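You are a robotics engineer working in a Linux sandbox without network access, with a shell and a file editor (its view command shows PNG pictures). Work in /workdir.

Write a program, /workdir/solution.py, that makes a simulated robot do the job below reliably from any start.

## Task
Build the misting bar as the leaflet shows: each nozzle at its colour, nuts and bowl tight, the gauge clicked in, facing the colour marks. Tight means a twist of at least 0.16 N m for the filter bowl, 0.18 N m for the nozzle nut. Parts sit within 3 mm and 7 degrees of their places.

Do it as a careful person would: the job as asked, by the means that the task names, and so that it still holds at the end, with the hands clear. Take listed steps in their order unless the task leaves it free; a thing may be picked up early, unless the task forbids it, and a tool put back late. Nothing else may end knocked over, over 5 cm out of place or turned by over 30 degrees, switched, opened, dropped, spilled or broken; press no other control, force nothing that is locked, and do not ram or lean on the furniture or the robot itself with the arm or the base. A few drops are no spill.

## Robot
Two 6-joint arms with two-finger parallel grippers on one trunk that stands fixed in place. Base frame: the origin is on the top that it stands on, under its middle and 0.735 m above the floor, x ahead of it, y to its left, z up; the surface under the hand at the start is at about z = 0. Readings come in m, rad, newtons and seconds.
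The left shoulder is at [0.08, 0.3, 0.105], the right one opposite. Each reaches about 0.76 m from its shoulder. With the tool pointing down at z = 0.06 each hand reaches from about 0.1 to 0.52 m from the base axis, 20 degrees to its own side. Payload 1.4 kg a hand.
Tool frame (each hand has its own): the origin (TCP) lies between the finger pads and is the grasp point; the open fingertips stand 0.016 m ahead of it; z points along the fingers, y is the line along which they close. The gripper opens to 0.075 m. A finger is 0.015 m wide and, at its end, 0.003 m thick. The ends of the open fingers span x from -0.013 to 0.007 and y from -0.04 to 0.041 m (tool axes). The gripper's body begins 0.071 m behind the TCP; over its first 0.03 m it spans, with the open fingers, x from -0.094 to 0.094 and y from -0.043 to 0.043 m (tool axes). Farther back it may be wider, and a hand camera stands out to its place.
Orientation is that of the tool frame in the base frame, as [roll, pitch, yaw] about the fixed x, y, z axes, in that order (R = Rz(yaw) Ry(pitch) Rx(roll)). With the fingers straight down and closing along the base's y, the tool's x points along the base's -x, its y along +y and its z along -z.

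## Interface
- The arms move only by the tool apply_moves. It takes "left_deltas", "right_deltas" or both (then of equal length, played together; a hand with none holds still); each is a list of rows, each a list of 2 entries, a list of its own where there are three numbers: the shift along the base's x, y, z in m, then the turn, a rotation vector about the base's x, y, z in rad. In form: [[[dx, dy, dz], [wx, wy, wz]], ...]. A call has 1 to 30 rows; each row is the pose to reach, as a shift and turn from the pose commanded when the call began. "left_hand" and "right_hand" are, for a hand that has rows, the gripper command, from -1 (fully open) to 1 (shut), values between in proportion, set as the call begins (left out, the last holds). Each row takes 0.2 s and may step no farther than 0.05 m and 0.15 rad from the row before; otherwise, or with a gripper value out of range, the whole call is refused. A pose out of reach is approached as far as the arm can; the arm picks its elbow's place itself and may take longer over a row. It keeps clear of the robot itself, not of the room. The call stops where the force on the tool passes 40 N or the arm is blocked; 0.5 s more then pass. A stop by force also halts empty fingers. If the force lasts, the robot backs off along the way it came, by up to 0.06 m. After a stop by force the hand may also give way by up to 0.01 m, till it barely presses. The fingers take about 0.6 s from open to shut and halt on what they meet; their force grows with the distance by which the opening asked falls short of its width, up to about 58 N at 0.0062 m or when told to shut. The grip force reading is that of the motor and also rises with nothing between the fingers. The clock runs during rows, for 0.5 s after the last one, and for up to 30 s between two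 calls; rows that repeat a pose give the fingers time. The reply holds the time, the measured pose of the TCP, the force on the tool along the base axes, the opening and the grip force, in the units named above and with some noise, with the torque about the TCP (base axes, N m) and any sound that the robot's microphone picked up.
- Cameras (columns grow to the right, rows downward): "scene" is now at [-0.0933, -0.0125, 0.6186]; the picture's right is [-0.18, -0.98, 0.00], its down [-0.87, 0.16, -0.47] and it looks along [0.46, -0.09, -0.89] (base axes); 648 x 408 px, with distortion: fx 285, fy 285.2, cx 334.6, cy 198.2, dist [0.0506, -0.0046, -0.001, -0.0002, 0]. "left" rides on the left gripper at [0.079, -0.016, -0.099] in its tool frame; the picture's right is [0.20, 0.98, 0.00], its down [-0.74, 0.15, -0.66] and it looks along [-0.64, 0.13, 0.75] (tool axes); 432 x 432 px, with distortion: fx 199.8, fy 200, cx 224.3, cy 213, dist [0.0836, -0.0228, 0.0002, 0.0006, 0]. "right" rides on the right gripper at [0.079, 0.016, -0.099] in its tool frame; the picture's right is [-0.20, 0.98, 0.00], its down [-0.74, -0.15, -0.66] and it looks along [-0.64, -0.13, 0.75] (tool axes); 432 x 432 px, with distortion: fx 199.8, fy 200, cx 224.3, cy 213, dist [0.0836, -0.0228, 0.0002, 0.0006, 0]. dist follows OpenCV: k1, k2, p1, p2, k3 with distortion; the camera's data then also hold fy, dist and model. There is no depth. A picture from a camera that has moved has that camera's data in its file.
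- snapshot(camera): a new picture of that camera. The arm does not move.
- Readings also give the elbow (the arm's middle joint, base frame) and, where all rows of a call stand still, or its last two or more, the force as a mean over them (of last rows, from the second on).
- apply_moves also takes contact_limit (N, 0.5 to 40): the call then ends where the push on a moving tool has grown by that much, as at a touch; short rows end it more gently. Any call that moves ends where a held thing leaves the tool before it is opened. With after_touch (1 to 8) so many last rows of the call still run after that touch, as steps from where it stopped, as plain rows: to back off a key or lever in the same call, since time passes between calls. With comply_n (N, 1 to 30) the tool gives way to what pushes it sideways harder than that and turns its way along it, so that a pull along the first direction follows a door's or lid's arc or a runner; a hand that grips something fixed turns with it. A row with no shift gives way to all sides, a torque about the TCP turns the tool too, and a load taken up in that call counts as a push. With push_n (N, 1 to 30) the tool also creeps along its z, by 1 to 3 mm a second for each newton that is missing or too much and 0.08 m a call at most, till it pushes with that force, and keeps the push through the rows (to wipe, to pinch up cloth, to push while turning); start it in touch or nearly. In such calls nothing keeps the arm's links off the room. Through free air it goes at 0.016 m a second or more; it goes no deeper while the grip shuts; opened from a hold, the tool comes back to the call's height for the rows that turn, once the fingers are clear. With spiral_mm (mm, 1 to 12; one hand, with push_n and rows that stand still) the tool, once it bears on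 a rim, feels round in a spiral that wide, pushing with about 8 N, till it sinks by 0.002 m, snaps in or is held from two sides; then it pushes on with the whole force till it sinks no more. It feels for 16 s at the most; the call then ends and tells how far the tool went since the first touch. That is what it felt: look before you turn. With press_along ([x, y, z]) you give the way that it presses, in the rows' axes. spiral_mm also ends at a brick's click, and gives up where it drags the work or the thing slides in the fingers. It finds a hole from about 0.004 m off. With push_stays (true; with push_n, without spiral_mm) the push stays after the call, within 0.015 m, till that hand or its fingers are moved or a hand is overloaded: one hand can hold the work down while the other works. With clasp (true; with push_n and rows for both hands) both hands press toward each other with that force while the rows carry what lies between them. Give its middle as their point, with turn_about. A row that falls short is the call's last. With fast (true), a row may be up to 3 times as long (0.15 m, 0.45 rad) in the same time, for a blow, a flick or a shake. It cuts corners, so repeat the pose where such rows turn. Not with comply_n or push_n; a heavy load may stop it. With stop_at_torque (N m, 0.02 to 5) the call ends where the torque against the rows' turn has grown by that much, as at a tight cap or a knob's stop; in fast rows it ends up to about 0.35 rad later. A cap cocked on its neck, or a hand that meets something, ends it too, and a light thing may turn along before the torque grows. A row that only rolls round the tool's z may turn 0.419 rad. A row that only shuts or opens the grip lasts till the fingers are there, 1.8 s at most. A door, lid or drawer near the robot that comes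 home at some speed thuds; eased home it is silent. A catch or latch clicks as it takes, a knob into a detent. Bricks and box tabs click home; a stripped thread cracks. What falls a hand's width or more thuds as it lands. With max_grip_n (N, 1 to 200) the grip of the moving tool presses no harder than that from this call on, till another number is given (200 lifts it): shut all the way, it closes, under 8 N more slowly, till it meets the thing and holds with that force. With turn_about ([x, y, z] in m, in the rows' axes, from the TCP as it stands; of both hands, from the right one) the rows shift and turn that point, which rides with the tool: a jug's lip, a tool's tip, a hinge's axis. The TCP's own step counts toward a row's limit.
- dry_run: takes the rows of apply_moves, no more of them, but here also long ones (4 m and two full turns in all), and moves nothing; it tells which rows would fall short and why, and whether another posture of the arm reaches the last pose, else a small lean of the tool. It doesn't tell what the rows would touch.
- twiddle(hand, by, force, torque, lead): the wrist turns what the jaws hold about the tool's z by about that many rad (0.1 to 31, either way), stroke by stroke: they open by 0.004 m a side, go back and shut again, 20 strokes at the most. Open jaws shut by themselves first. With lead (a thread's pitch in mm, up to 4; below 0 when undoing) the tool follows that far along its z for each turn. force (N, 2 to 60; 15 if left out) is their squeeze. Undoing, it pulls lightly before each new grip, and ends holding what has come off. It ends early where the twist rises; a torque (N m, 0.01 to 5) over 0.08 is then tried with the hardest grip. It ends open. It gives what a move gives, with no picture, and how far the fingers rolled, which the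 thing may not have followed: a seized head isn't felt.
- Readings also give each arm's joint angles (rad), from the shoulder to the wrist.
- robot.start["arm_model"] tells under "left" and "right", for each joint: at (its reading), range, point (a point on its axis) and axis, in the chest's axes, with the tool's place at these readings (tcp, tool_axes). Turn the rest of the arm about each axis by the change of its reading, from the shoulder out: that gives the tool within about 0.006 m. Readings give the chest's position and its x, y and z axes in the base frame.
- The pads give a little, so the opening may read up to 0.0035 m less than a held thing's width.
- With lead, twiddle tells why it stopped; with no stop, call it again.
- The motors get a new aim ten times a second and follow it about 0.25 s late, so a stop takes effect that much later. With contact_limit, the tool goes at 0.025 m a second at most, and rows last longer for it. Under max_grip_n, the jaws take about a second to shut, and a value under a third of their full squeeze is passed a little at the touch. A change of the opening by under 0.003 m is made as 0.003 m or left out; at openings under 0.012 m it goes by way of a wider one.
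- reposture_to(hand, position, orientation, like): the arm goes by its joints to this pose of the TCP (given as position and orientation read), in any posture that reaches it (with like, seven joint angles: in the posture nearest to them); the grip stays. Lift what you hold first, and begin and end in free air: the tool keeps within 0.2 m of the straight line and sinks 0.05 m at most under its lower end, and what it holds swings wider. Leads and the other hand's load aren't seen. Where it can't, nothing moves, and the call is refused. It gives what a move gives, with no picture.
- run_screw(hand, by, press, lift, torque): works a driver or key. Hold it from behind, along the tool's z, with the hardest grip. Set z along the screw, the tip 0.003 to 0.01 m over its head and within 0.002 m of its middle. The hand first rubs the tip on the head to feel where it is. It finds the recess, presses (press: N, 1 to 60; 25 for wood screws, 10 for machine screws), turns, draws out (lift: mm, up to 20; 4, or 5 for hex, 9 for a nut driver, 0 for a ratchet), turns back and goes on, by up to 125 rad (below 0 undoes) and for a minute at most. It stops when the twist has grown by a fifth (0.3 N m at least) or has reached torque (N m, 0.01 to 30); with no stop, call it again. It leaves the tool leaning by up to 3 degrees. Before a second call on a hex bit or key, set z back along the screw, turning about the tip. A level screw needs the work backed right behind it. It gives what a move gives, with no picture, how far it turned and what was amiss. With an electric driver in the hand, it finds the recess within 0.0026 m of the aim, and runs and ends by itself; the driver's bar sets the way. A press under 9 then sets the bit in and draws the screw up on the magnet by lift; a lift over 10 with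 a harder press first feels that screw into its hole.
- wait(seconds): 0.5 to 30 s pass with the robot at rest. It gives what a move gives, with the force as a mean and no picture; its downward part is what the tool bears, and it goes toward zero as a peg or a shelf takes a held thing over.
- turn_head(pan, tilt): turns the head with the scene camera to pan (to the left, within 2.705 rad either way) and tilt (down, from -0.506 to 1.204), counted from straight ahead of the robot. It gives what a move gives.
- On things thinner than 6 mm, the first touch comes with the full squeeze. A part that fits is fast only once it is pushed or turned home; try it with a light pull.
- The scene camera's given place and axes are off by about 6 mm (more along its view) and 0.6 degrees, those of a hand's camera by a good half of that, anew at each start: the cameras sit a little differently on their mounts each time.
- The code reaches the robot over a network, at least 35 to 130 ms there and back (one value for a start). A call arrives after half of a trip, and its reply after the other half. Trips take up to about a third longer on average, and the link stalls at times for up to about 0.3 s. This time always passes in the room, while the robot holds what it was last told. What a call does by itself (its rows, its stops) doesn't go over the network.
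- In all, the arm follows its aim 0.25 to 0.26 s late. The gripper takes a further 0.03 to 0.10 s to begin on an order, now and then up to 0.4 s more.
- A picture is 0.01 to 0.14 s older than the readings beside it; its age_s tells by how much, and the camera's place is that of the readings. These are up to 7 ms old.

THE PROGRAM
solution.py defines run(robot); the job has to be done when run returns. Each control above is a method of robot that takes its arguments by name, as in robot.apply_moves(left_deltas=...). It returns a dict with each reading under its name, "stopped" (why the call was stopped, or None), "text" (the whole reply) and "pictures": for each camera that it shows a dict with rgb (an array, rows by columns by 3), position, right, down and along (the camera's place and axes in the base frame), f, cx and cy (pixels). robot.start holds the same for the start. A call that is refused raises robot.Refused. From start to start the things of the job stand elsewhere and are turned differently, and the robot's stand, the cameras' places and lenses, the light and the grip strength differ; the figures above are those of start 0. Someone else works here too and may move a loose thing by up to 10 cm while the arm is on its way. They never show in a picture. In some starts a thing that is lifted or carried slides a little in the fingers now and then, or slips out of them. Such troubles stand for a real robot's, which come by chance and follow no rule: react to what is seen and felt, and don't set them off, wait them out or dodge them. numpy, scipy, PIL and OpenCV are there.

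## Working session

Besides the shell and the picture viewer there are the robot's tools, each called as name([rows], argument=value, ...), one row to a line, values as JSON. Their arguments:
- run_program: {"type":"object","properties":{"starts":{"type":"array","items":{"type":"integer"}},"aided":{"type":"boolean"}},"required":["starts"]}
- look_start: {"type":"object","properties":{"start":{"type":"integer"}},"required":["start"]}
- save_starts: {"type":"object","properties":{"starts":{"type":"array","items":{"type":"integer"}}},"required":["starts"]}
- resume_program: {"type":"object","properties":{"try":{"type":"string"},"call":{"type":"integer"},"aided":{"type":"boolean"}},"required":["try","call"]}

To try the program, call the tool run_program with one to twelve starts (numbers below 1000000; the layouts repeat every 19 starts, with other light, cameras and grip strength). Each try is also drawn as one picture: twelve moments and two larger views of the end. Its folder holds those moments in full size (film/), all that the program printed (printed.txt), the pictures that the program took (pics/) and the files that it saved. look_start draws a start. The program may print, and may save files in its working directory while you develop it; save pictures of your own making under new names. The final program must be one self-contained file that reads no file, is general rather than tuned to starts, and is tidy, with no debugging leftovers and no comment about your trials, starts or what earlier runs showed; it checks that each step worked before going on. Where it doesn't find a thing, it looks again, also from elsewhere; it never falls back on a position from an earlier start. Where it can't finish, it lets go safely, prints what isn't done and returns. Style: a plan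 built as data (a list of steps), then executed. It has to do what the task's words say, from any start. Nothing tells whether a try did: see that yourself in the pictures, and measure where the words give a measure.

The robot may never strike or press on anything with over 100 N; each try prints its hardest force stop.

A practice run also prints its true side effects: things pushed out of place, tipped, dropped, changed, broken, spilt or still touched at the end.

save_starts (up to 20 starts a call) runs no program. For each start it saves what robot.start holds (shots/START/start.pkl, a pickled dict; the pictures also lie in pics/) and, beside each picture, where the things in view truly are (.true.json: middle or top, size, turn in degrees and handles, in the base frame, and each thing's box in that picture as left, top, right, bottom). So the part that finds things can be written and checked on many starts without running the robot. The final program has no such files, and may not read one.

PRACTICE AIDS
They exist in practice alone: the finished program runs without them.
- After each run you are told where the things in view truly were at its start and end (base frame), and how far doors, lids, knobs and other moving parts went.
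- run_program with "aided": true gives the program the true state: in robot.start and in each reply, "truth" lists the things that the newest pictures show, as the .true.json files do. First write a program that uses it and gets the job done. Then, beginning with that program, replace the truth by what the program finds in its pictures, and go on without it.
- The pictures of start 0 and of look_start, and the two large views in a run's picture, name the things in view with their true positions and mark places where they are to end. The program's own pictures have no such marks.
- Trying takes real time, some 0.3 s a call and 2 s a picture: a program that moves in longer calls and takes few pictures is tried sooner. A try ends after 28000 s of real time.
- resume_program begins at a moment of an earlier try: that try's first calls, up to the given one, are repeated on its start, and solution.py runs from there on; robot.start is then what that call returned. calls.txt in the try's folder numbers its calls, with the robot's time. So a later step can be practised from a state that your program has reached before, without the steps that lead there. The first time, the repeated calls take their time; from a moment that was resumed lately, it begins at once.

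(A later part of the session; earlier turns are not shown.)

```bash
cd /workdir && cat src/m3_models.py src/m4_rig.py
```

```text
from m2_vision import *  # dev

# ---------------------------------------------------------------- the kit and the robot as solids (mm)

MARKS = ("red", "yellow", "green", "blue")
PORT_Y = (0, -56, -112, -168)
PORT_TOP, GAUGE_Y, GAUGE_TOP, FILTER_Y = 79, 60.1, 74.5, 128.1
NOZZLE_RACK = [(-130.3, -387 + 50 * i, 21.6) for i in range(4)]
STRAINER_RACK = [(-130.3, 213.3 + 50 * i, 29.7) for i in range(4)]
GAUGE_BLOCK = (89.3, 258, 26.2)


def bar_model(marks=MARKS):
    """The bar. Its origin is on the table under the nozzle port next to the gauge; the marks lie toward -x."""
    pieces = box((-50.6, 39.2), (-201.7, 178), (9, 19.4), "plate")
    pieces += lathe([(-201.3, -184, 29.5, 29.5, "pipe"), (-184, 158.1, 25.1, 25.1, "pipe"),
                     (158.1, 164.2, 23.8, 23.8, "orange"), (164.2, 186, 17.5, 13.3, "orange")], (0, 0, 43), Y)
    for y, colour in zip(PORT_Y, marks):
        pieces += box((-47.3, -23.4), (y - 21, y + 21), (19.4, 19.5), colour)
        pieces += lathe([(29.2, 60.8, 30.3, 30, "pipe"), (60.8, PORT_TOP, 18.9, 18.9, "pipe"),
                         (PORT_TOP, PORT_TOP + 0.05, 12.1, 12.1, "bore")], (0, y, 0))
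    pieces += lathe([(45, 59.3, 21.9, 21.9, "pipe"), (59.3, GAUGE_TOP, 17.7, 17.7, "blue"),
                     (GAUGE_TOP, GAUGE_TOP + 0.05, 8.4, 8.4, "pit")], (0, GAUGE_Y, 0))
    pieces += lathe([(21.3, 65.7, 44.1, 49, "black"), (65.7, 67, 44.7, 46.2, "seal"),
                     (67, PORT_TOP, 34.6, 34.6, "black"), (PORT_TOP, PORT_TOP + 0.05, 24.5, 24.5, "pit")],
                    (0, FILTER_Y, 0))
    for y in (88, -28, -140):
        pieces += box((-16.5, 16.5), (y - 4.4, y + 4.4), (19.4, 48), "black")
    return Model(pieces)


def board_model():
    """The work board with its racks and the gauge's block, in the frame of a bar that lies in its middle."""
    pieces = box((-185.3, 142.6), (-441.2, 417.2), (0, 9), "wood")
    for holes, margin, bore in ((NOZZLE_RACK, (12, 16), 6.7), (STRAINER_RACK, (12, 16), 12.3),
                                ([GAUGE_BLOCK], (12, 16), 9.3)):
        (x, first, top), last = holes[0], holes[-1][1]
        pieces += box((x - margin[0], x + margin[0]), (first - margin[1], last + margin[1]), (9, top), "rack")
        for _, y, _ in holes:
            pieces += lathe([(top, top + 0.05, bore, bore, "hole")], (x, y, 0))
    return Model(pieces)


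@functools.lru_cache(None)
def whole_model(marks):
    return Model(bar_model(marks).pieces + board_model().pieces)


def leaflet_model():
    """The leaflet on its stand, in the board's frame."""
    outline = ((160, 0), (160, 14), (250, 272), (362, 272), (362, 0))
    return Model(hull([(x, y, z) for y in (-227, 203) for x, z in outline], "unknown"))


def stand_model():
    """The robot's column and the feet of its arms."""
    pieces = lathe([(0, 30, 125, 125, "unknown"), (30, 500, 70, 70, "unknown")], (-15, 0, 0))
    for y in (-300, 300):
        pieces += box((18, 102), (y - 106, y + 106), (0, 12), "unknown")
        pieces += lathe([(0, 150, 84, 84, "unknown")], (60, y, 0))
    return Model(pieces)


FINGER_SECTIONS = [[(x, y, 16) for x in (-4.4, 6.4) for y in (0, 2.6)],
                   [(x, y, -10.7) for x in (-31, 6.7) for y in (0.3, 7.2)],
                   [(x, y, -36) for x in (-56, 6.8) for y in (3, 17.5)],
                   [(x, y, -68) for x in (-88, 10) for y in (3, 32)]]


def hand_model(width):
    """The gripper at this opening. Only the ends of the fingers are true enough to be fitted to pictures."""
    pieces = box((-96, 6), (-62, 62), (-150, -64), "unknown")
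    for side in (-1, 1):
        for near, far, material in zip(FINGER_SECTIONS, FINGER_SECTIONS[1:], ("finger", "finger", "unknown")):
            pieces += hull([(x, side * (width / MM / 2 + y), z) for x, y, z in near + far], material)
    return Model(pieces)


def limb_model(hand, q, with_hand):
    """An arm as rough rods."""
    tool, links = chain(hand, q)
    ends = links + [tool([-0.044, 0, -0.09])]
    rods = [(a, b, 105) for a, b in zip(ends, ends[1:])][:4 if with_hand else 2]
    if with_hand:
        rods += [(tool([-0.04, 0, -0.11]), tool([-0.03, 0, -0.03]), 170),
                 (tool([-0.02, 0, -0.04]), tool([-0.005, 0, 0.0]), 120),
                 (tool([0, 0, -0.12]), tool([0.085, 0, -0.1]), 65)]
    return Model([piece for a, b, d in rods
                  for piece in lathe([(-25, norm(b - a) / MM + 25, d, d, "unknown")], a / MM, unit(b - a))])


@dataclass(eq=False)
class Kind:
    """A kind of part. Its frame stands on the middle of its foot, with z up as it goes on the bar.

    shade: the materials by which it is spotted. rests: the ways it can lie, as tips about y in degrees.
    holds: (closing direction about z in degrees, width, level, how far the fingertips may pass that level).
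    parkings: (tip, by how much it may lean when let go) for putting it down. sockets: holes for it on the board."""
    name: str
    model: Model
    shade: tuple
    rests: tuple
    holds: tuple
    parkings: tuple
    sockets: tuple = ()
    round: bool = True


def nozzle_kind(colour):
    shape = [(0, 3.7, 4.8, 4.8), (3.7, 6.7, 17.8, 17.8), (6.7, 25.2, 11.7, 11.7), (25.2, 30.8, 11.7, 7)]
    return Kind(colour + " nozzle", Model(lathe([row + (colour,) for row in shape])), (colour,), (0, 30, 99),
                ((0, 11.7, 19, (10, 6, 3)),), ((99, 20),), tuple((x, y, z - 3.7) for x, y, z in NOZZLE_RACK))


PALE, DARK = ("white", "mesh"), ("black",)
NOZZLES = {colour: nozzle_kind(colour) for colour in MARKS}
STRAINER = Kind("strainer", Model(lathe([(0, 1.5, 7.5, 10.3, "gauze"), (1.5, 16.5, 10.3, 10.3, "gauze"),
                                         (16.5, 20.7, 17.8, 17.8, "white"), (20.7, 20.75, 6.5, 6.5, "bore")])),
                PALE, (0, 39, 76, 180), ((0, 17.8, 18.6, (5.5, 3.5, 1.8)),), ((76, 20),),
                tuple((x, y, z - 16.5) for x, y, z in STRAINER_RACK))
NUT = Kind("nut", Model(lathe([(0.45, 0.5, 20, 20, "pit"), (0.5, 17.2, 29, 29, "black"),
                               (17.2, 20.3, 29, 26.6, "black"), (20.3, 20.35, 12.8, 12.8, "pit")])),
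           DARK, (0, 28, 90, 180), ((0, 28.5, 11, (7, 4)),), ((0, 25), (90, 10)))
SCREEN = Kind("screen", Model(lathe([(0, 0.5, 22.4, 22.4, "mesh"), (0.5, 5, 22.9, 22.9, "band"),
                                     (5, 24.2, 22.4, 22.4, "mesh"), (24.2, 28.8, 22.9, 22.9, "band"),
                                     (28.8, 48, 22.4, 22.4, "mesh"), (48, 52.5, 22.9, 22.9, "band"),
                                     (52.5, 53, 22.4, 22.4, "mesh")])),
              PALE, (0, 90), ((0, 22.6, 42, (12, 6)),), ((0, 10), (90, 20)))
BOWL = Kind("bowl", Model(lathe([(-0.05, 0, 36.8, 36.8, "pit"), (0, 15.6, 48.9, 48.9, "black"),
                                 (15.6, 58.5, 42.5, 40.4, "glass")])),
            DARK, (0, 93, 180), ((0, 48.5, 9, (6,)), (0, 41.5, 34, (12,))), ((0, 20), (93, 20)))
GAUGE = Kind("gauge", Model(lathe([(0, 14, 8, 8, "brass"), (14, 24, 13.9, 13.9, "brass")])
                            + lathe([(-10.05, -10, 38, 38, "white"), (-10, 10, 41.6, 41.6, "black")], (0, 0, 43.7), X)),
             DARK, (0, -90, 90), ((0, 41.6, 43.7, (10, 5)), (90, 20, 47, (12,))), ((-90, 20),),
             (GAUGE_BLOCK[:2] + (14.5,),), round=False)
from m3_models import *  # dev

# ---------------------------------------------------------------- calibration of an arm

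def gravity_load(hand, q):
    """Rough torque of the arm's own weight on each joint."""
    tool, links = chain(hand, q)
    outward = unit(links[0] - shoulder(hand))
    reach = np.stack([(p * outward).sum(-1) for p in links + [links[3] + 0.06 * tool.axis]], -1)
    load = np.zeros(q.shape)
    for j in range(3):
        load[..., j + 1] = (reach[..., j + 1:] - reach[..., j:j + 1]) @ np.array([12.0, 7.1, 6.2, 5.9])[j:]
    return load


class Rig:
    """What lies between an arm's joint readings and the truth, learnt from its own pictures."""

    ZERO, BASE, MOUNT, FINGERS, FLEX = slice(0, 6), slice(6, 9), slice(9, 15), slice(15, 18), slice(18, 24)
    USUAL = np.r_[np.zeros(18), np.array([0, 0.06, 0.16, 0.26, 0, 0]) * DEG]
    SIGMA = np.r_[0.02, 0.02, 0.02, 0.05, 0.05, 0.05, [0.015] * 3, [0.0035] * 3, [0.005] * 3, [0.001] * 3,
                  np.array([1e-3, 0.03, 0.1, 0.12, 1e-3, 1e-3]) * DEG]
    BLUR = np.diag(np.r_[[0.3 * MM] * 3, [0.08 * DEG] * 3] ** 2)

    def __init__(self, hand, mount):
        self.hand, self.mount = hand, mount
        self.x = self.USUAL.copy()

    def _flange(self, q, x):
        return forward(self.hand, q + x[self.ZERO] + x[self.FLEX] * gravity_load(self.hand, q)).shifted(x[self.BASE])

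    def camera(self, q, x=None):
        x = self.x if x is None else x
        return self._flange(q, x) @ self.mount.nudged(x[self.MOUNT])

    def tool(self, q):
        return self._flange(q, self.x) @ Pose(self.x[self.FINGERS])

    def joints(self, pose):
        """The joint readings at which the tool truly has this pose."""
        x = self.x
        q = inverse(self.hand, (pose @ Pose(-x[self.FINGERS])).shifted(-x[self.BASE])) - x[self.ZERO]
        return q - x[self.FLEX] * gravity_load(self.hand, np.nan_to_num(q))

    def solve(self, sightings, fingers):
        """sightings: (joints, camera pose, information); fingers: (tool origin in the camera's axes, information).
        Returns by how many standard deviations each sighting is missed."""
        def root(information, blur):
            return np.linalg.cholesky(np.linalg.inv(np.linalg.inv(information + 1e2 * np.eye(len(blur))) + blur)).T

        q = np.array([s[0] for s in sightings])
        roots = [root(s[2], self.BLUR) for s in sightings] + [root(f[1], np.eye(3) * MM**2) for f in fingers]

        def misses(x):
            cameras = self.camera(q, x)
            tool = self.mount.nudged(x[self.MOUNT]).inv(x[self.FINGERS])
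            off = [cameras[i].minus(s[1]) for i, s in enumerate(sightings)] + [tool - f[0] for f in fingers]
            return [r @ d for r, d in zip(roots, off)]

        for step in range(6):
            now = misses(self.x)
            weight = np.concatenate([np.full(len(m), 1 / (1 + m @ m / 16) if step else 1.0) for m in now])
            miss = np.concatenate(now)
            J = np.stack([np.concatenate(misses(self.x + 1e-6 * e)) - miss for e in np.eye(len(self.x))], 1) / 1e-6
            information = J.T @ (J * weight[:, None]) + np.diag(self.SIGMA**-2)
            self.x = self.x - np.linalg.solve(information, J.T @ (weight * miss) + (self.x - self.USUAL) / self.SIGMA**2)
        return np.array([norm(m) for m in misses(self.x)[:len(sightings)]])
```

```bash
cd /workdir && cat src/m5_find.py src/m6_arm.py
```

```text
from m4_rig import *  # dev
from devtrace import *  # dev

# ---------------------------------------------------------------- the lie of the land

class Terrain:
    """Height map of some bodies, for resting parts on them and for keeping the hands clear of them."""

    CELL, CORNER, SHAPE = 2 * MM, np.array([-0.25, -0.95]), (520, 950)
    MARGINS = np.array([0, 2, 4, 8, 14, 24]) * MM

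    def __init__(self, bodies):
        self.height = np.zeros(self.SHAPE, np.float32)
        for body in bodies:
            cells, tops = self._patch(body)
            self.height[cells] = np.maximum(self.height[cells], tops)
        self.core = cv2.erode(self.height, np.ones((3, 3), np.uint8))
        self._grown = None

    def _cell(self, points):
        return np.clip(np.rint((points[..., :2] - self.CORNER) / self.CELL).astype(int), 0, np.array(self.SHAPE) - 1)

    def _patch(self, body):
        points = body.pose(body.model.points)
        known = body.footprint
        if known is None or known[0].shape != points.shape or abs(known[0] - points).max() > 0.5 * MM:
            low, high = self._cell(points.min(0)), self._cell(points.max(0)) + 1
            grid = np.stack(np.meshgrid(*map(np.arange, low, high), indexing="ij"), -1)
            ground = np.c_[grid.reshape(-1, 2) * self.CELL + self.CORNER, np.zeros(grid.size // 2)]
            sky = points.mean(0) + 100 * Z
            rays = unit(ground - sky)
            depth = body.model.cast(body.pose.inv(sky), rays @ body.pose.R)[0]
            tops = np.maximum(sky[2] + np.minimum(depth, 200) * rays[:, 2], 0).reshape(grid.shape[:2])
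            body.footprint = points, tuple(map(slice, low, high)), tops
        return body.footprint[1:]

    def under(self, points):
        cell = self._cell(points)
        return self.core[cell[..., 0], cell[..., 1]]

    def settled(self, model, pose):
        """The pose raised or lowered until the model touches the ground."""
        points = pose(model.points)
        return pose.shifted(Z * (self.under(points) - points[:, 2]).max())

    def clearance(self, points):
        """How far each point is from the nearest thing, up to the widest margin; negative inside it."""
        if self._grown is None:
            sizes = 2 * np.rint(self.MARGINS / self.CELL).astype(int) + 1
            self._grown = np.stack([cv2.dilate(self.height, cv2.getStructuringElement(cv2.MORPH_ELLIPSE, (n, n)))
                                    for n in map(int, sizes)], -1)
        cell = self._cell(points)
        above = points[..., 2:].astype(np.float32) - self._grown[cell[..., 0], cell[..., 1]]
        return np.minimum(above, self.MARGINS.astype(np.float32)).max(-1)


# ---------------------------------------------------------------- finding parts by their colours and shapes

# Log brightness, log red/green and log blue/green of each material, then their spreads.
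LOOKS = {
    "wood": (4.95, 0.175, -0.27, 0.27, 0.04, 0.05), "table": (4.95, -0.14, -0.07, 0.3, 0.05, 0.04),
    "stain": (4.8, -0.05, -0.16, 0.25, 0.07, 0.07), "rack": (4.55, 0.235, -0.28, 0.4, 0.05, 0.07),
    "hole": (3.8, 0.2, -0.22, 0.45, 0.09, 0.1), "plate": (4.75, 0, 0, 0.4, 0.05, 0.05),
    "pipe": (5.05, 0, 0, 0.3, 0.04, 0.04), "bore": (4.3, 0, 0, 0.45, 0.06, 0.06),
    "black": (3.9, 0.02, 0, 0.38, 0.07, 0.07), "pit": (3.4, 0.04, -0.03, 0.5, 0.13, 0.13),
    "red": (4.5, 0.88, -0.07, 0.3, 0.22, 0.1), "yellow": (4.75, 0.18, -1.1, 0.25, 0.07, 0.27),
    "green": (4.5, -0.62, -0.48, 0.3, 0.16, 0.13), "blue": (4.65, -0.45, 0.53, 0.3, 0.13, 0.12),
    "orange": (4.75, 0.56, -0.57, 0.3, 0.1, 0.16), "seal": (4.35, 0.65, -0.18, 0.3, 0.17, 0.09),
    "white": (5.3, 0.025, -0.04, 0.24, 0.035, 0.045), "gauze": (4.5, 0.05, -0.06, 0.32, 0.05, 0.06),
    "mesh": (5.0, 0.015, -0.025, 0.33, 0.04, 0.055), "band": (5.0, 0.035, -0.075, 0.3, 0.04, 0.05),
    "glass": (4.95, -0.06, 0.02, 0.25, 0.045, 0.055), "brass": (4.25, 0.33, -0.95, 0.35, 0.1, 0.27),
}
STRAY = np.float32(1.0)


class Patch:
    """A sampled part of a picture, with the evidence that each material gives against what is known to be there."""

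    def __init__(self, view, world, centre, half, stride):
        self.view, self.stride = view, stride
        steps = [c + stride * np.arange(-int(h / stride), int(h / stride) + 1) for c, h in zip(centre, half)]
        self.uv = np.stack(np.meshgrid(*steps), -1)
        self.shape = self.uv.shape[:2]
        self.rays = view.ray(self.uv.reshape(-1, 2))
        colour = np.log(sum(view.sample(self.uv + stride * np.array(e)) for e in
                            itertools.product((-0.25, 0.25), repeat=2)) / 4 + 12)
        self.features = np.stack([colour.mean(-1), colour[..., 0] - colour[..., 1], colour[..., 2] - colour[..., 1]], -1)
        depth, _, _, material, _ = view.cast(world + view.robot, self.rays)
        self.depth, material = depth.reshape(self.shape), material.reshape(self.shape)
        blur = np.ones((2 * int(np.ceil(2.5 / stride)) + 1,) * 2, np.uint8)
        self._density = {}
        self.known = np.zeros(self.shape, np.float32)
        self.seen = view.inside(self.uv, 0)
        for m in np.unique(material):
            name, near = list(PALETTE)[m], cv2.dilate((material == m).astype(np.uint8), blur) > 0
            if name in ("unknown", "finger"):
                self.seen &= ~near
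            else:
                for look in {"table": ("table", "stain"), "rack": ("rack", "wood")}.get(name, (name,)):
                    self.known = np.maximum(self.known, near * self.density(look))

    def density(self, name):
        if name not in self._density:
            mean, spread = np.float32(LOOKS[name][:3]), np.float32(LOOKS[name][3:])
            off = (((self.features - mean) / spread) ** 2).sum(-1)
            self._density[name] = (1 + off / 8) ** -5.5 / spread.prod()
        return self._density[name]

    def evidence(self, m):
        """From -1, where the picture shows what was known already, to 1, where it shows this material instead."""
        ratio = (self.density(list(PALETTE)[m]) + STRAY) / (self.known + STRAY)
        return np.clip(np.log(ratio) / 2.5, -1, 1) * self.seen

    def paint(self, model, pose):
        """The model's material at each sample where it would show, else -1."""
        depth, piece, _ = model.cast(pose.inv(self.view.pose.p), self.rays @ pose.R)
        shows = depth.reshape(self.shape) < self.depth + 3 * MM
        return np.where(shows, model.material[piece].reshape(self.shape), -1)

    def match(self, model, pose):
        """Best summed evidence for the model near this pose, and the pose shifted there."""
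        paint = self.paint(model, pose)
        rows, columns = np.nonzero(paint >= 0)
        if len(rows) < 4:
            return -np.inf, pose
        cut = paint[rows.min():rows.max() + 1, columns.min():columns.max() + 1]
        total = sum(cv2.matchTemplate(self.evidence(m), np.float32(cut == m), cv2.TM_CCORR) for m in np.unique(cut[cut >= 0]))
        row, column = np.unravel_index(total.argmax(), total.shape)
        middle = pose(model.centre)
        uv = self.view.pixel(middle) + self.stride * np.array([column - columns.min(), row - rows.min()])
        return total.max(), pose.shifted(self.view.at_height(uv, middle[2]) - middle)

    def verdict(self, model, pose):
        """Summed evidence, the samples that show the model, and the share of its surroundings that look as expected."""
        paint = self.paint(model, pose)
        shows = (paint >= 0) & self.seen
        total = sum(self.evidence(m)[paint == m].sum() for m in np.unique(paint[shows]))
        grown = [cv2.dilate(np.uint8(paint >= 0), np.ones((n, n), np.uint8)) > 0 for n in (5, 11)]
        around = grown[1] & ~grown[0] & self.seen
        return total, shows.sum(), (self.known[around] > 3 * STRAY).mean() if around.any() else 1.0


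@dataclass(eq=False)
class Part(Body):
    kind: Kind = None
    placed: bool = False
    sure: float = 0.0

    @property
    def middle(self):
        return self.pose(self.model.centre)

    @property
    def tip(self):
        return angle_between(self.pose.axis, Z)


def patch_around(view, world, middle, radius, samples=15):
    half = radius * view.focal[0] / max((middle - view.pose.p) @ view.pose.R[:, 2], 0.05)
    return Patch(view, world, view.pixel(middle), (half, half), max(half / samples, 1.0))


def exposure(view, part, world):
    """Share of the part that the view shows unhidden."""
    points = part.pose(part.model.points[::5])
    ahead = (points - view.pose.p) @ view.pose.R[:, 2] > 0.04
    depth = view.cast([b for b in world if b is not part] + view.robot, unit(points - view.pose.p))[0]
    return (ahead & view.inside(view.pixel(points), 4) & (depth > norm(points - view.pose.p, axis=1) - 6 * MM)).mean()


def judge(part, views, world):
    """Evidence for the part in square millimetres, its mean per sample, and how ordinary its surroundings look."""
    others = [b for b in world if b is not part]
    area = total = count = 0
    ordinary = []
    for view in views:
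        patch = patch_around(view, others, part.middle, 1.5 * part.model.girth)
        evidence, shown, around = patch.verdict(part.model, part.pose)
        area += evidence * (patch.stride * norm(part.middle - view.pose.p) / view.focal[0] / MM) ** 2
        total, count = total + evidence, count + shown
        ordinary.append(around)
    return area / len(views), total / max(count, 8), np.mean(ordinary)


class Finder:
    """Tells which loose part lies at a place and how, given the ground that it may rest on."""

    def __init__(self, ground, board):
        self.ground, self.board = ground, board

    def rest_of(self, part):
        """The nearest pose in which the part could be at rest, and how firmly to believe in it."""
        pose, kind = part.pose, part.kind
        if part.tip < 12 * DEG:
            upright = pose.turned(turn_onto(pose.axis, Z), part.middle)
            for socket in kind.sockets:
                place = self.board.pose(np.array(socket) * MM)
                if norm((place - upright.p)[:2]) < 6 * MM:
                    return Pose(place, upright.R), (0.002, 0.002, 0.001, 0.06, 0.06, 0.5)
            if part.tip < 5 * DEG:
                return self.ground.settled(part.model, upright), (0.004, 0.004, 0.001, 0.03, 0.03, 0.5)
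        return self.ground.settled(part.model, pose), (0.004, 0.004, 0.0015, 0.12, 0.12, 0.3)

    def refine(self, part, views, world, reaches=((6, 4), (3, 2), (2,))):
        for reach in reaches:
            anchor, sigmas = self.rest_of(part)
            fit = fit_body(part, views, world, stiffness(sigmas), reach, anchor)
        return fit

    def guesses(self, kind, patch, middle):
        """For each way of resting, the best matching poses of this kind around a point seen in the patch."""
        view, centre = patch.view, kind.model.centre

        def match(R, socket):
            if socket is not None:
                return patch.match(kind.model, Pose(socket, R))
            place = middle
            for _ in range(2):
                pose = self.ground.settled(kind.model, Pose(place - R @ centre, R))
                place = view.at_height(view.pixel(middle), pose(centre)[2])
            return patch.match(kind.model, pose.shifted(place - pose(centre)))

        rests = [(about(Y, tip * DEG), None) for tip in kind.rests] + [(about(X, 68 * DEG), None)] * (not kind.round)
        for socket in self.board.pose(np.reshape(kind.sockets, (-1, 3)) * MM):
            if norm(view.at_height(view.pixel(middle), socket[2] + centre[2]) - socket - centre) < 0.02:
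                rests.append((np.eye(3), socket))
        for rest, socket in rests:
            if kind.round and abs(rest[2, 2]) > 0.99:
                yield match(rest, socket)
                continue
            step = 30 * DEG
            best = max((match(about(Z, yaw) @ rest, socket) for yaw in np.arange(12) * step), key=lambda m: m[0])
            for step in (step / 2, step / 4):
                best = max([best] + [match(about(Z, yaw) @ best[1].R, socket) for yaw in (-step, step)], key=lambda m: m[0])
            yield best

    def appraise(self, part, views, world):
        """Fits the part to the views that show it. Returns its worth, and sets how sure it is."""
        usable = [view for view in views if exposure(view, part, world) > 0.65]
        part.sure = 0.0
        if not usable:
            return 0.0
        fit = self.refine(part, usable, world)
        area, mean, ordinary = judge(part, usable, world)
        part.sure = min(fit.quality / (0.42 if len(usable) > 1 else 0.52), mean / 0.35, ordinary / 0.55)
        log("   app", part.kind.name, mm(part.middle), round(part.tip / DEG), len(usable), np.round([area, mean, ordinary, fit.quality], 2)) if S.verbose else 0  # dev
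        return max(area, 0) * fit.quality

    def identify(self, kinds, middle, views, world, reach=0.008):
        """The part of one of these kinds that best explains the views near a point, or None."""
        patch = patch_around(views[0], world, middle, 1.5 * max(k.model.girth for k in kinds) + reach, 24)
        guesses = sorted(((score, kind, pose) for kind in kinds for score, pose in self.guesses(kind, patch, middle)),
                         key=lambda g: -g[0])
        parts = [Part(kind.model, pose, kind=kind) for score, kind, pose in guesses[:6] if score > max(0.55 * guesses[0][0], 3)]
        worths = [self.appraise(part, views, world) * (part.sure > 0.7) for part in parts]
        return parts[np.argmax(worths)] if any(worths) else None

    def blobs(self, kinds, view, world):
        """Places where the view shows something new in the colours of these kinds, with the kinds that may be there."""
        size = np.array(view.image.shape[1::-1])
        patch = Patch(view, world, size / 2, size / 2 - 2, 2.0)
        place = view.pose.p + patch.rays.reshape(*patch.shape, 3) * patch.depth[..., None]
        within = (patch.depth < 0.8) & (place[..., 0] > -0.12) & (place[..., 0] < 0.7) & (abs(place[..., 1]) < 0.8)
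        groups = {}
        for kind in kinds:
            groups.setdefault(kind.shade, []).append(kind)
        found = []
        for shade, group in groups.items():
            new = np.uint8(within & (np.max([patch.evidence(MATERIAL[name]) for name in shade], 0) > 0.6))
            count, labels, stats, centres = cv2.connectedComponentsWithStats(
                cv2.morphologyEx(new, cv2.MORPH_OPEN, np.ones((2, 2), np.uint8)))
            for i in range(1, count):
                uv = patch.uv[0, 0] + patch.stride * (centres[i] - 0.5)
                depth = np.median(patch.depth[labels == i])
                area = stats[i, cv2.CC_STAT_AREA] * (patch.stride * depth / view.focal[0] / MM) ** 2
                if 50 < area < 9000:
                    found.append((area, view.pose.p + view.ray(uv) * (depth - 15 * MM), group))
        return [f[1:] for f in sorted(found, key=lambda f: -f[0])]
from m5_find import *  # dev

# ---------------------------------------------------------------- driving a soft arm

class Setback(Exception):
    """Something did not go as planned; the step is tried again from what the cameras show."""


def subdivided(hand, path, shift, turn):
    """The joint path with points put in so that the tool steps no farther than this."""
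    while True:
        tools = forward(hand, path)
        steps = np.maximum(norm(np.diff(tools.p, axis=0), axis=1) / shift,
                           norm(rotvec(tools.R[1:] @ np.swapaxes(tools.R[:-1], 1, 2)), axis=1) / turn)
        steps = np.maximum(steps, abs(np.diff(path, axis=0)).max(1) / (1.5 * turn))
        if steps.max() <= 1:
            return path
        path = np.concatenate([path[:1]] + [np.linspace(a, b, int(n) + 2)[1:] for a, b, n in zip(path, path[1:], steps)])


def paced(hand, path, pace):
    """Points along a joint path, one for each row, that start briskly and ease to a stop."""
    path = subdivided(hand, path, 0.01, 0.03)
    tools = forward(hand, path)
    steps = np.maximum(norm(np.diff(tools.p, axis=0), axis=1) / 0.045,
                       norm(rotvec(tools.R[1:] @ np.swapaxes(tools.R[:-1], 1, 2)), axis=1) / 0.135)
    along = np.r_[0, np.cumsum(np.maximum(steps, abs(np.diff(path, axis=0)).max(1) / 0.2) + 1e-9)]
    left, step = [0.0], 0.06
    while left[-1] < along[-1]:
        left.append(left[-1] + min(step, pace, 0.6 * (along[-1] - left[-1]) + 0.3))
        step *= 2.2
    marks = along[-1] * (1 - np.array(left[::-1]) / left[-1])
    return np.stack([np.interp(marks, along, joint) for joint in path.T], 1)


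class Arm:
    """One arm: its readings, its last command, and moves that allow for the friction and play of its joints."""

    PLAY = np.array([0.17, 0.08, 0.02, 0.03, 0.12, 0.09]) * DEG
    LAG = np.array([0.007, 0.018, 0.017, 0.015, 0.015, 0.015])
    OPEN = 0.075

    def __init__(self, robot, hand):
        self.robot, self.hand = robot, hand
        self.note(robot.start)
        self.aim, self.aim_known = self.q, False
        self.rig = Rig(hand, self.reading.inv @ View(robot.start["pictures"][hand]).pose)
        self.sightings, self.finger_sightings = {}, {}
        self.part = self.in_hand = None

    def note(self, reply):
        def read(name):
            return np.array(reply[f"{self.hand}_{name}"])

        self.reading = Pose(read("position"), Rotation.from_euler("xyz", read("orientation")).as_matrix())
        joints, solved = np.delete(read("joint angles"), 2), inverse(self.hand, self.reading)
        self.q = solved if abs(solved - joints).max() < 0.006 else joints
        self.width, self.force, self.moment = float(read("width")), read("wrist_force"), read("moment")
        return reply

    @property
    def lean(self):
        """Which way each joint is being pulled, from -1 to 1 where it begins to slide."""
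        return np.clip((self.aim - self.q) / self.LAG, -1, 1)

    @property
    def links(self):
        return self.q - self.PLAY * np.clip(1.5 * self.lean, -1, 1)

    @property
    def tool(self):
        return self.rig.tool(self.links)

    def anchor(self, q=None):
        """Gives the arm an absolute command, so that later rows start from a known pose. Needs free air."""
        q = self.q if q is None else q
        pose = forward(self.hand, q)
        self.note(self.robot.reposture_to(hand=self.hand, position=pose.p.tolist(), like=np.insert(q, 2, 0).tolist(),
                                          orientation=Rotation.from_matrix(pose.R).as_euler("xyz").tolist()))
        self.aim, self.aim_known = q, True

    def send(self, aims, width=None, **options):
        """Commands these joint angles, one row each. Returns why the arm stopped early, or None."""
        aims = np.clip(aims, LIMITS[:, 0] - 0.02, LIMITS[:, 1] + 0.02)
        aims = subdivided(self.hand, np.vstack([self.aim, aims]), 0.049, 0.148)[1:]
        if width is not None:
            options[f"{self.hand}_hand"] = float(np.clip(1 - 2 * width / self.OPEN, -1, 1))
        for rows in np.array_split(aims, (len(aims) + 29) // 30):
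            origin, poses = forward(self.hand, self.aim), forward(self.hand, rows)
            deltas = np.stack([poses.p - origin.p, rotvec(poses.R @ origin.R.T)], 1)
            reply = self.note(self.robot.apply_moves(**{f"{self.hand}_deltas": deltas.tolist()}, **options))
            self.aim = rows[-1]
            if reply["stopped"] or "out of reach" in reply["text"]:
                self.aim, self.aim_known = self.q, False
                return reply["stopped"] or "out of reach"
        return None

    def follow(self, path, pace=1.0, **options):
        """Takes the links through these joint angles, leading each joint by what its friction holds back."""
        path = paced(self.hand, np.vstack([self.links, path]), pace)
        lean, slack, aims = self.lean, self.aim - self.links - (self.LAG + self.PLAY) * self.lean, []
        for before, q in zip(path, path[1:]):
            lean = np.clip(lean + (q - before) / 0.003, -1, 1)
            slack = slack * np.clip(1 - abs(q - before) / 0.01, 0, 1)
            aims.append(q + (self.LAG + self.PLAY) * lean + slack)
        return self.send(np.array(aims), **options)

    def line(self, start, goal):
        """Joint angles along the straight way between two tool poses."""
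        change = goal.minus(start)
        share = np.linspace(0, 1, int(max(norm(change[:3]) / 0.008, norm(change[3:]) / 0.05)) + 2)[1:, None]
        path = self.rig.joints(Pose(start.p + share * change[:3], rot(share * change[3:]) @ start.R))
        if joint_room(path).min() < 0:
            raise Setback(f"the {self.hand} arm cannot reach that far")
        return path

    def glide(self, goal, pace=0.3, **options):
        return self.follow(self.line(self.tool, goal), pace, **options)

    def grip(self, width, rows=3, **options):
        return self.send(np.tile(self.aim, (rows, 1)), width=width, **options)

    def slopes(self, point):
        """How a point in the tool's frame moves with each joint."""
        places = self.rig.tool(self.links + 1e-5 * np.vstack([np.zeros(6), np.eye(6)]))(point)
        return (places[1:] - places[0]).T / 1e-5

    def swing(self, rise, point, step=0.006, **options):
        """Raises or lowers a point of the tool with the shoulder alone, which leaves the other joints undisturbed."""
        change = rise / self.slopes(point)[2, 1]
        way = np.sign(change)
        begin = self.aim[1] if way * self.lean[1] > 0.6 else self.q[1] + way * self.LAG[1]
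        share = np.linspace(0, 1, int(abs(rise) / step) + 3)[1:]
        aims = np.tile(self.aim, (len(share), 1))
        aims[:, 1] = begin + change * (1 - (1 - share) ** 1.6)
        return self.send(aims, **options)

    def sink_to(self, height, point, tolerance=0.0006, tries=3):
        """Swings a point of the tool down to a height, and returns by how much it has stayed above it."""
        for _ in range(tries):
            above = self.tool(point)[2] - height
            if above < tolerance:
                break
            self.swing(-above + (0.0004 if above > 0.003 else 0), point)
        return self.tool(point)[2] - height

    def trim(self, point, target, tolerance, tries=8):
        """Creeps with the wrist until a swing would take a point of the tool to the target. Returns the miss."""
        trail = []  # dev
        lead = {way: self.LAG * 0.75 for way in (-1, 1)}
        for attempt in range(tries + 1):
            J, miss = self.slopes(point), target - self.tool(point)
            level = np.c_[np.eye(2), -J[:2, 1] / J[2, 1]]
            J, miss = level @ J, level @ miss
            trail.append(mm(miss))  # dev
            if norm(miss) < tolerance or attempt == tries:
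                log('  trim', *trail)  # dev
                return norm(miss)
            choices = []
            for joints in ([3], [4], [5], [3, 4], [3, 5], [4, 5]):
                A = J[:, joints]
                change = np.linalg.solve(A.T @ A + 4e-5 * np.eye(len(joints)), A.T @ miss)
                doubt = norm(A, axis=0) * np.where(change * self.lean[joints] > 0.5 * abs(change), 0.001, 0.002)
                choices.append((norm(miss - A @ change) ** 2 + doubt @ doubt + 2e-5 * change @ change, joints, change))
            _, joints, change = min(choices, key=lambda c: c[0])
            trail.append(joints)  # dev
            aim, before, links = self.aim.copy(), self.q, self.links
            for j, step in zip(joints, change):
                way = int(np.sign(step))
                lead[way][j] = max(lead[way][j], way * (aim[j] - before[j]))
                aim[j] = links[j] + 0.9 * step + way * (self.PLAY[j] + lead[way][j])
            self.send(aim[None])
            for j, step in zip(joints, change):
                way = int(np.sign(step))
                lead[way][j] = way * (aim[j] - self.q[j])
```

```bash
cd /workdir && cat src/m7_plan.py src/m8_bench.py
```

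```text
from m6_arm import *  # dev

# ---------------------------------------------------------------- planning: clearances, routes, grasps

@functools.lru_cache(None)
def hand_points(width):
    """Points all over the hand at an opening in mm, and the clearance that each must keep."""
    sections = np.array([(s[0][2], s[0][0], s[3][0], s[0][1], s[3][1]) for s in FINGER_SECTIONS[::-1]], float)
    points = []
    for z in (16, 9, 1, -10, -23, -36, -52, -68):
        back, front, inner, outer = (np.interp(z, sections[:, 0], column) for column in sections.T[1:])
        points += [(x, side * (width / 2 + y), z) for side in (-1, 1) for y in (inner, outer)
                   for x in np.linspace(back, front, int((front - back) / (7 - z / 10)) + 2)]
    points += itertools.product(np.linspace(-96, 8, 6), np.linspace(-45, 45, 5), [-70])
    points += itertools.product((-96, -44, 8), (-45, 0, 45), (-100, -135, -170))
    points += itertools.product((40, 70, 96), (-36, 0, 36), (-76, -100, -130))
    points = np.array(points) * MM
    return points, np.interp(points[:, 2], [-0.06, 0.016], [6 * MM, 0.3 * MM])


def balls(hand, q):
    """The arm as balls, from the shoulder to the fingertips: centres and radii."""
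    tool, (root, elbow, forearm, wrist) = chain(hand, q)
    centres = [root, (2 * root + elbow) / 3, (root + 2 * elbow) / 3, elbow, (elbow + forearm) / 2, forearm, wrist,
               tool([-0.044, 0, -0.1]), tool([0.079, 0, -0.099]), tool([-0.02, 0, -0.04]), tool.p]
    return np.stack(centres, -2), np.array([50, 45, 45, 55, 50, 50, 45, 60, 30, 50, 30]) * MM


@dataclass
class Grasps:
    """The ways to hold a kind of part: tool poses in its frame, with width, tilt from its axis, style and cost."""
    tool: Pose
    width: np.ndarray
    tilt: np.ndarray
    style: np.ndarray
    cost: np.ndarray


@functools.lru_cache(None)
def grasps_of(kind):
    rows, style = [], 0
    for rank, (direction, width, level, overs) in enumerate(kind.holds):
        pads = hand_points(round(width))[0]
        for spin, over in itertools.product((direction,) if kind.round else (direction, direction + 180), overs):
            style += 1
            for tilt in np.arange(-175, 181, 5) * DEG:
                R = about(Z, spin * DEG) @ about(Y, tilt) @ DOWN
                tool = Pose(level * MM * Z + R @ np.array([-1, 0, over - 16]) * MM, R)
                if kind.model.distance(tool(pads)).min() > -1.2 * MM:
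                    rows.append((tool.p, R, width * MM, tilt, style, 0.5 * (1 - over / overs[0])))
    p, R, *rest = map(np.array, zip(*rows))
    return Grasps(Pose(p, R), *rest)


@dataclass(eq=False)
class Station:
    """A pose in which a part is taken or put.

    lift: the straight way up from it. slack: how far the part may lean when let go there.
    tilt: how far the tool may lean from the part's axis. turn: the roll that the wrist must have to spare."""
    pose: Pose
    lift: float = 0.025
    slack: float = 0.0
    tilt: float = np.pi
    cost: float = 0.0
    gap: float = 0.014
    mouth: np.ndarray = None


class Planner:
    """Finds clear routes, grasps, and places to put a part down for a better grasp."""

    def __init__(self, arms):
        self.arms = arms
        self.random = np.random.default_rng(0)

    def room(self, arm, q, width, terrain, load=None, others=True):
        """Clearance to spare in each of these postures, with the points of a load in the tool's frame."""
        points, margins = hand_points(round(width / MM))
        if load is not None:
            points, margins = np.r_[points, load], np.r_[margins, np.zeros(len(load))]
        spare = (terrain.clearance(arm.rig.tool(q)(points)) - margins).min(-1)
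        centres, radii = balls(arm.hand, q)
        shell = centres[:, 4:7, None] + 0.055 * np.array([X, Y, -Y, -Z])
        spare = np.minimum(spare, terrain.clearance(shell).min((1, 2)))
        own = norm(centres[:, 7:, None] - centres[:, None, :3], axis=-1) - radii[7:, None] - radii[:3]
        spare = np.minimum(spare, own.min((1, 2)) + 0.005)
        for other in self.arms if others else ():
            if other is not arm:
                spare = np.minimum(spare, self.apart(arm, q, other) - 0.01)
        return spare

    @staticmethod
    def apart(arm, q, other):
        centres, radii = balls(arm.hand, q)
        return (norm(centres[:, :, None] - balls(other.hand, other.q)[0], axis=-1) - radii[:, None] - radii).min((1, 2))

    def route(self, arm, goal, width, terrain, load=None):
        """Joint waypoints that take the arm clear of everything to the goal, or None."""
        start, up = arm.links, -np.eye(6)[1]
        ends = self.room(arm, np.array([start, goal]), width, terrain, load)
        routes = [[goal]] + [[start + a * up, goal + b * up, goal] for a, b in
                             itertools.product((0, 0.06, 0.14, 0.25, 0.4, 0.6), repeat=2) if a or b]
        routes.sort(key=lambda r: abs(np.diff([start] + r, axis=0)).max(1).sum() + abs(np.diff([start] + r, axis=0))[:, 1].sum())
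        for _ in range(120):
            rise = self.random.uniform(0.05, 0.4, 2)
            middle = (start + goal) / 2 + 0.4 * up + self.random.normal(0, (0.2, 0.3, 0.35, 0.35, 0.2, 0.4))
            routes.append([start + rise[0] * up, middle, goal + rise[1] * up, goal])
        for want in (0.016, 0.007):
            for waypoints in routes:
                path = np.array([start] + waypoints)
                if joint_room(path[1:-1]).min(initial=1) < 0.02:
                    continue
                path = subdivided(arm.hand, path, 0.012, 0.08)
                gone = np.r_[0, np.cumsum(norm(np.diff(forward(arm.hand, path).p, axis=0), axis=1))]
                need = np.minimum(want, np.minimum(ends[0] + 0.15 * gone, ends[1] + 0.15 * (gone[-1] - gone)) - 2 * MM)
                if all((self.room(arm, path[part], width, terrain, load) >= need[part]).all()
                       for part in (slice(0, None, 4), slice(None))):
                    return np.array(waypoints)
        return None

    def rate(self, arm, tools, width, station, terrain):
        """Cost of using each of these tool poses at the station; infinite where the arm cannot."""
        cost = np.full(len(tools.p), np.inf)
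        i = np.flatnonzero((tools.axis[:, 2] < -0.3) & (abs(tools.R[:, 2, 1]) < 0.65))
        if not len(i):
            return cost
        q = arm.rig.joints(tools[i])
        reach = np.minimum(joint_room(q), joint_room(arm.rig.joints(tools[i].shifted(station.lift * Z))))
        i, q, reach = i[reach > 0.07], q[reach > 0.07], reach[reach > 0.07]
        for each in np.unique(width[i]):
            k = width[i] == each
            spare = self.room(arm, q[k], each + station.gap, terrain, others=False)
            lean = angle_between(tools.axis[i[k]], -Z)
            cost[i[k]] = (np.where(spare > 0, 0.6 * np.exp(-spare / 0.002), np.inf) + 1.5 * np.exp(-reach[k] / 0.15)
                          + 0.8 * lean**2 + 3 * tools.R[i[k], 2, 1] ** 2 + 0.05 * q[k, 5] ** 2
                          + 0.5 * (q[k, 4] - np.pi / 2) ** 2)
        return cost

    def spins(self, kind, pose):
        """The poses that are the same to this kind of part, beginning with the one whose y is level."""
        if not kind.round:
            return Pose(pose.p[None], pose.R[None])
        level = turn_onto(Z, pose.axis)
        level = level @ about(Z, np.arctan2(pose.axis[1], pose.axis[0]))
        return Pose(np.tile(pose.p, (24, 1)), level @ about(Z, np.arange(24) * np.pi / 12))

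    def options(self, arm, kind, station, terrain):
        """For each grasp of the kind, its least cost at the station and the tool pose that has it."""
        grasps, spins = grasps_of(kind), self.spins(kind, station.pose)
        tools = spins[:, None] @ grasps.tool
        usable = np.broadcast_to(abs(grasps.tilt) <= station.tilt + 1e-6, tools.p.shape[:2])
        cost = np.full(usable.shape, np.inf)
        cost[usable] = self.rate(arm, tools[usable], np.broadcast_to(grasps.width, usable.shape)[usable], station, terrain)
        return cost.min(0), tools[cost.argmin(0), np.arange(cost.shape[1])]

    def first_leg(self, kind, source, goal, tiers, terrain, shunned=()):
        """The arm, grasp, tool pose and station of the first carry on the best way from source to goal, or None.

        tiers: groups of stations on the way, each tried only if those before do not suffice."""
        grasps = grasps_of(kind)
        leaning = abs((grasps.tilt[:, None] - grasps.tilt + np.pi) % (2 * np.pi) - np.pi)
        leaning[grasps.style[:, None] != grasps.style] = np.inf
        stations, takes, puts = [], [], []
        for tier in itertools.chain([[source, goal]], tiers):
            for station in tier:
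                found = [self.options(arm, kind, station, terrain) for arm in self.arms]
                penalty = np.where(leaning <= station.slack + 1e-6, 2.5 * np.minimum(leaning, 1), np.inf)
                stations.append(station)
                takes.append(np.array([cost + grasps.cost for cost, _ in found]))
                puts.append(np.array([(cost + penalty).min(1) + station.cost for cost, _ in found]))
                if station is source:
                    tools = [tool for _, tool in found]
                    for hand, tilt in shunned:
                        takes[0][[arm.hand for arm in self.arms].index(hand)] += 1.5 * (abs(grasps.tilt - tilt) < 8 * DEG)
            legs = np.array([[(take + put).min() for put in puts] for take in takes])
            rest = np.where(np.arange(len(stations)) == 1, 0, np.inf)
            for _ in range(3):
                rest[2:] = (legs + rest).min(1)[2:]
            best = (legs[0] + rest).argmin()
            if legs[0, best] + rest[best] < np.inf:
                a, g = np.unravel_index((takes[0] + puts[best]).argmin(), takes[0].shape)
                return self.arms[a], g, tools[a][g], stations[best]
        return None

    def put_pose(self, arm, station, terrain):
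        """The best tool pose for putting the held part at the station, or None."""
        kind, in_hand = arm.part.kind, arm.in_hand
        leans = np.arange(-station.slack, station.slack + 1e-6, 5 * DEG)
        holds = Pose(np.zeros((len(leans), 3)), about(Y, leans)) @ in_hand
        tools = self.spins(kind, station.pose)[:, None] @ holds.inv
        tools = Pose(tools.p.reshape(-1, 3), tools.R.reshape(-1, 3, 3))
        if station.mouth is None:
            parts = tools @ in_hand
            tools = tools.shifted((station.pose(kind.model.centre) - parts(kind.model.centre)) * [1, 1, 0])
            points = (tools @ in_hand)(kind.model.points)
            tools = tools.shifted(Z * (terrain.under(points) - points[..., 2]).max(1)[:, None])
        cost = self.rate(arm, tools, np.full(len(tools.p), arm.width), station, terrain)
        cost += 2.5 * np.tile(abs(leans), len(cost) // len(leans))
        return tools[cost.argmin()] if cost.min() < np.inf else None
from m7_plan import *  # dev
from devtrace import *  # dev

# ---------------------------------------------------------------- what the cameras tell of the bench

KIT = {SCREEN: 1, BOWL: 1, STRAINER: 4, NUT: 4, GAUGE: 1, **{kind: 1 for kind in NOZZLES.values()}}


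def wood_gains(rgb):
    """Channel gains that give the board's wood its usual colour, or None if too little of it shows."""
    pixels = rgb[::4, ::4].reshape(-1, 3) + 1.0
    red, blue = np.log(pixels[:, 0] / pixels[:, 1]), np.log(pixels[:, 1] / pixels[:, 2])
    wood = (red > 0.13) & (red < 0.36) & (blue > 0.2) & (blue < 0.6) & (pixels[:, 1] > 60)
    return COLOURS[MATERIAL["wood"]] / np.median(pixels[wood], 0) if wood.sum() > 300 else None


def find_bar(view):
    """The bar and the colours of its marks from the filter's end on, found by the row of marks; or None."""
    size = np.array(view.image.shape[1::-1])
    patch = Patch(view, [], size / 2, size / 2 - 2, 1.0)
    spots = []
    for colour in MARKS:
        count, _, stats, centres = cv2.connectedComponentsWithStats(np.uint8(patch.density(colour) > 8))
        spots += [(colour, view.at_height(patch.uv[0, 0] + centres[i], 19.4 * MM))
                  for i in range(1, count) if stats[i, cv2.CC_STAT_AREA] > 12]
    best, best_quality = None, 0.3
    for (_, first), (_, last) in itertools.permutations(spots, 2):
        if abs(norm(first - last) + PORT_Y[-1] * MM) > 0.015:
            continue
        places = np.linspace(first, last, 4)
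        row = [min(spots, key=lambda s: norm(s[1] - place)) for place in places]
        marks = tuple(colour for colour, _ in row)
        if len(set(marks)) == 4 and norm(np.array([p for _, p in row]) - places, axis=1).max() < 0.012:
            R = about(Z, np.arctan2(-(first - last)[0], (first - last)[1]))
            bar = Body(bar_model(marks), Pose(places.mean(0) - R @ np.array([-35.4, np.mean(PORT_Y), 19.4]) * MM, R))
            fit = fit_body(bar, [view], [Body(board_model(), bar.pose)], stiffness([0.01, 0.01, 1e-5, 1e-4, 1e-4, 0.1]))
            if fit.quality > best_quality:
                best, best_quality = (bar, marks), fit.quality
    return best


def prior_about(point, origin, sigmas, R):
    """Information matrix for a pose at origin whose standard deviations hold at another point, along the axes R."""
    lever = np.eye(6)
    lever[:3, 3:] = np.cross(np.eye(3), point - origin).T
    return lever.T @ stiffness(sigmas, R) @ lever


class Bench:
    """The fixed things, the loose parts, and the looking that keeps them up to date."""

    def __init__(self, robot, arms):
        self.robot, self.arms = robot, arms
        self.gains = {camera: [] for camera in ("scene", *SIDE)}
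        self.parts, self.fixtures = [], [Body(stand_model(), Pose())]
        self.bar = self.board = self.marks = self.finder = None
        self._terrain = None, None
        self.lenses = {arm: self.view(arm.hand, robot.start["pictures"][arm.hand]) for arm in arms}

    def view(self, camera, picture):
        gains = wood_gains(picture["rgb"])
        if gains is not None and len(self.gains[camera]) < 15:
            self.gains[camera].append(gains)
        return View(picture, np.median(self.gains[camera], 0) if self.gains[camera] else 1.0)

    def lay_out(self, bar, marks):
        self.bar, self.marks, self.board = bar, marks, Body(board_model(), bar.pose)
        self.fixtures += [bar, self.board, Body(leaflet_model(), bar.pose)]
        self.finder = Finder(Terrain([self.board, bar]), self.board)

    def world(self, but=None):
        return self.fixtures + [part for part in self.parts if part is not but]

    def terrain(self, but=None):
        bodies = self.world(but)
        key = [(body, body.pose) for body in bodies]
        if key != self._terrain[0]:
            self._terrain = key, Terrain(bodies)
        return self._terrain[1]

    def overview(self, picture=None):
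        """A picture from the head."""
        view = self.view("scene", picture or self.robot.snapshot(camera="scene")["pictures"]["scene"])
        view.robot = [Body(limb_model(arm.hand, arm.q, True), Pose()) for arm in self.arms]
        return view

    def look(self, arm):
        """A picture from a hand, with the camera's pose as the calibration has it."""
        view = self.view(arm.hand, self.robot.snapshot(camera=arm.hand)["pictures"][arm.hand])
        q = inverse(arm.hand, view.pose @ arm.rig.mount.inv)
        if abs(q - arm.q).max() < 0.02:
            arm.q = q
        view.arm, view.links = arm, arm.links
        view.robot = [Body(hand_model(arm.width), Pose())] + [
            Body(limb_model(each.hand, each.q, each is not arm), Pose()) for each in self.arms]
        self.seat(view)
        keep(view)  # dev
        return view

    @staticmethod
    def seat(view):
        view.pose, view.robot[0].pose = view.arm.rig.camera(view.links), view.arm.rig.tool(view.links)

    def calibrate(self, arm, views, search=0):
        """Fits the arm's calibration to what its views show of the bar, the board and its own open fingers."""
        bench = Body(whole_model(self.marks), self.board.pose)
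        others = [b for b in self.world() if b not in (self.bar, self.board)]
        for view in views:
            self.seat(view)
            fingers, anchor = view.robot[0], view.robot[0].pose
            if not arm.finger_sightings:
                shift, middle = view.best_shift(fingers, [bench], 10)
                fingers.pose = anchor.shifted((view.ray(middle + shift) - view.ray(middle)) * 0.125)
            fit = fit_body(fingers, [view], [bench], stiffness([0.003] * 3 + [0.002] * 3), anchor=anchor)
            if fit.quality > 0.5:
                arm.finger_sightings[view] = view.pose.inv(fingers.pose.p), view.pose.R.T @ fit.information[:3, :3] @ view.pose.R
            fit = fit_camera(view, bench, others, search)
            arm.sightings.pop(view, None)
            if fit.quality > 0.4 and fit.count > 100:
                arm.sightings[view] = view.links, view.pose, fit.information
            shot(view, [bench], f"cal {fit.quality:.2f} {fit.count}")  # dev
        if arm.sightings:
            misses = arm.rig.solve(list(arm.sightings.values()), list(arm.finger_sightings.values()))
            log("cal", arm.hand, len(views), misses.round(1), len(arm.finger_sightings))  # dev
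        for view in views:
            self.seat(view)

    def sharpness(self, arm, cameras, points):
        """How well each camera pose would show each point, from 0 to 1."""
        lens = self.lenses[arm]
        if not lens.robot:
            lens.robot, lens.pose = [Body(hand_model(arm.OPEN), arm.rig.mount.inv)], Pose()
            grid = np.stack(np.meshgrid(*(np.arange(0, n, 4) for n in lens.image.shape[1::-1])), -1)
            free = lens.cast(lens.robot, lens.ray(grid.reshape(-1, 2)))[1].reshape(grid.shape[:2]) < 0
            lens.margin = cv2.distanceTransform(np.pad(np.uint8(free), 1), cv2.DIST_L2, 3)[1:-1, 1:-1]
        local = cameras.inv(points)
        cell = np.clip(lens.pixel(local) / 4, 0, np.array(lens.margin.shape[::-1]) - 1).astype(int)
        far = norm(local, axis=-1)
        steep = (cameras.p[:, None, 2] - points[:, 2]) / far
        return (np.clip((lens.margin[cell[..., 1], cell[..., 0]] - 2) / 5, 0, 1) * np.clip((0.42 - far) / 0.2, 0, 1)
                * np.clip((steep - 0.35) / 0.35, 0, 1))

    def sides(self, middle, views, world):
        """The views that show a point clearly, the nearest first."""
        def clear(view):
            ray = middle - view.pose.p
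            return (ray @ view.pose.axis > 0.05 and norm(ray) < 0.45 and view.inside(view.pixel(middle), 15)
                    and view.cast(world + view.robot, unit(ray)[None])[0][0] > norm(ray) - 0.012)
        return sorted(filter(clear, views), key=lambda view: norm(middle - view.pose.p))

    def missing(self):
        held = [arm.part for arm in self.arms if arm.part]
        return [kind for kind, count in KIT.items() if sum(p.kind is kind for p in self.parts + held) < count]

    def discover(self, views):
        """Adds the parts of the kit that are not yet known and that these views show. Returns the doubtful finds."""
        leads = [(norm(middle - view.pose.p) + 0.2 * (self.finder.ground.under(middle) > 0.015), view, middle, kinds)
                 for view in views for middle, kinds in self.finder.blobs(self.missing(), view, self.world())]
        tried, doubtful = [], []
        for _, view, middle, kinds in sorted(leads, key=lambda lead: lead[0]):
            kinds = [kind for kind in kinds if kind in self.missing()]
            if not kinds or sum(norm(middle - place) < 0.02 for place in tried) > 1:
                continue
            sides = self.sides(middle, views, self.world())
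            if view not in sides or any(part.model.distance(part.pose.inv(middle)[None])[0] < 0.004 for part in self.parts):
                continue
            tried.append(middle)
            part = self.finder.identify(kinds, middle, [view] + [v for v in sides if v is not view][:2], self.world())
            if part and all(norm(part.middle - other.middle) > 0.012 for other in self.parts):
                (self.parts if part.sure >= 1 else doubtful).append(part)
                shot(view, [part], f"found {part.kind.name} {part.sure:.2f}", part.middle)  # dev
                compare(f"found {part.sure:.2f}", part)  # dev
        return sorted((part for part in doubtful if part.kind in self.missing()), key=lambda part: -part.sure)
```

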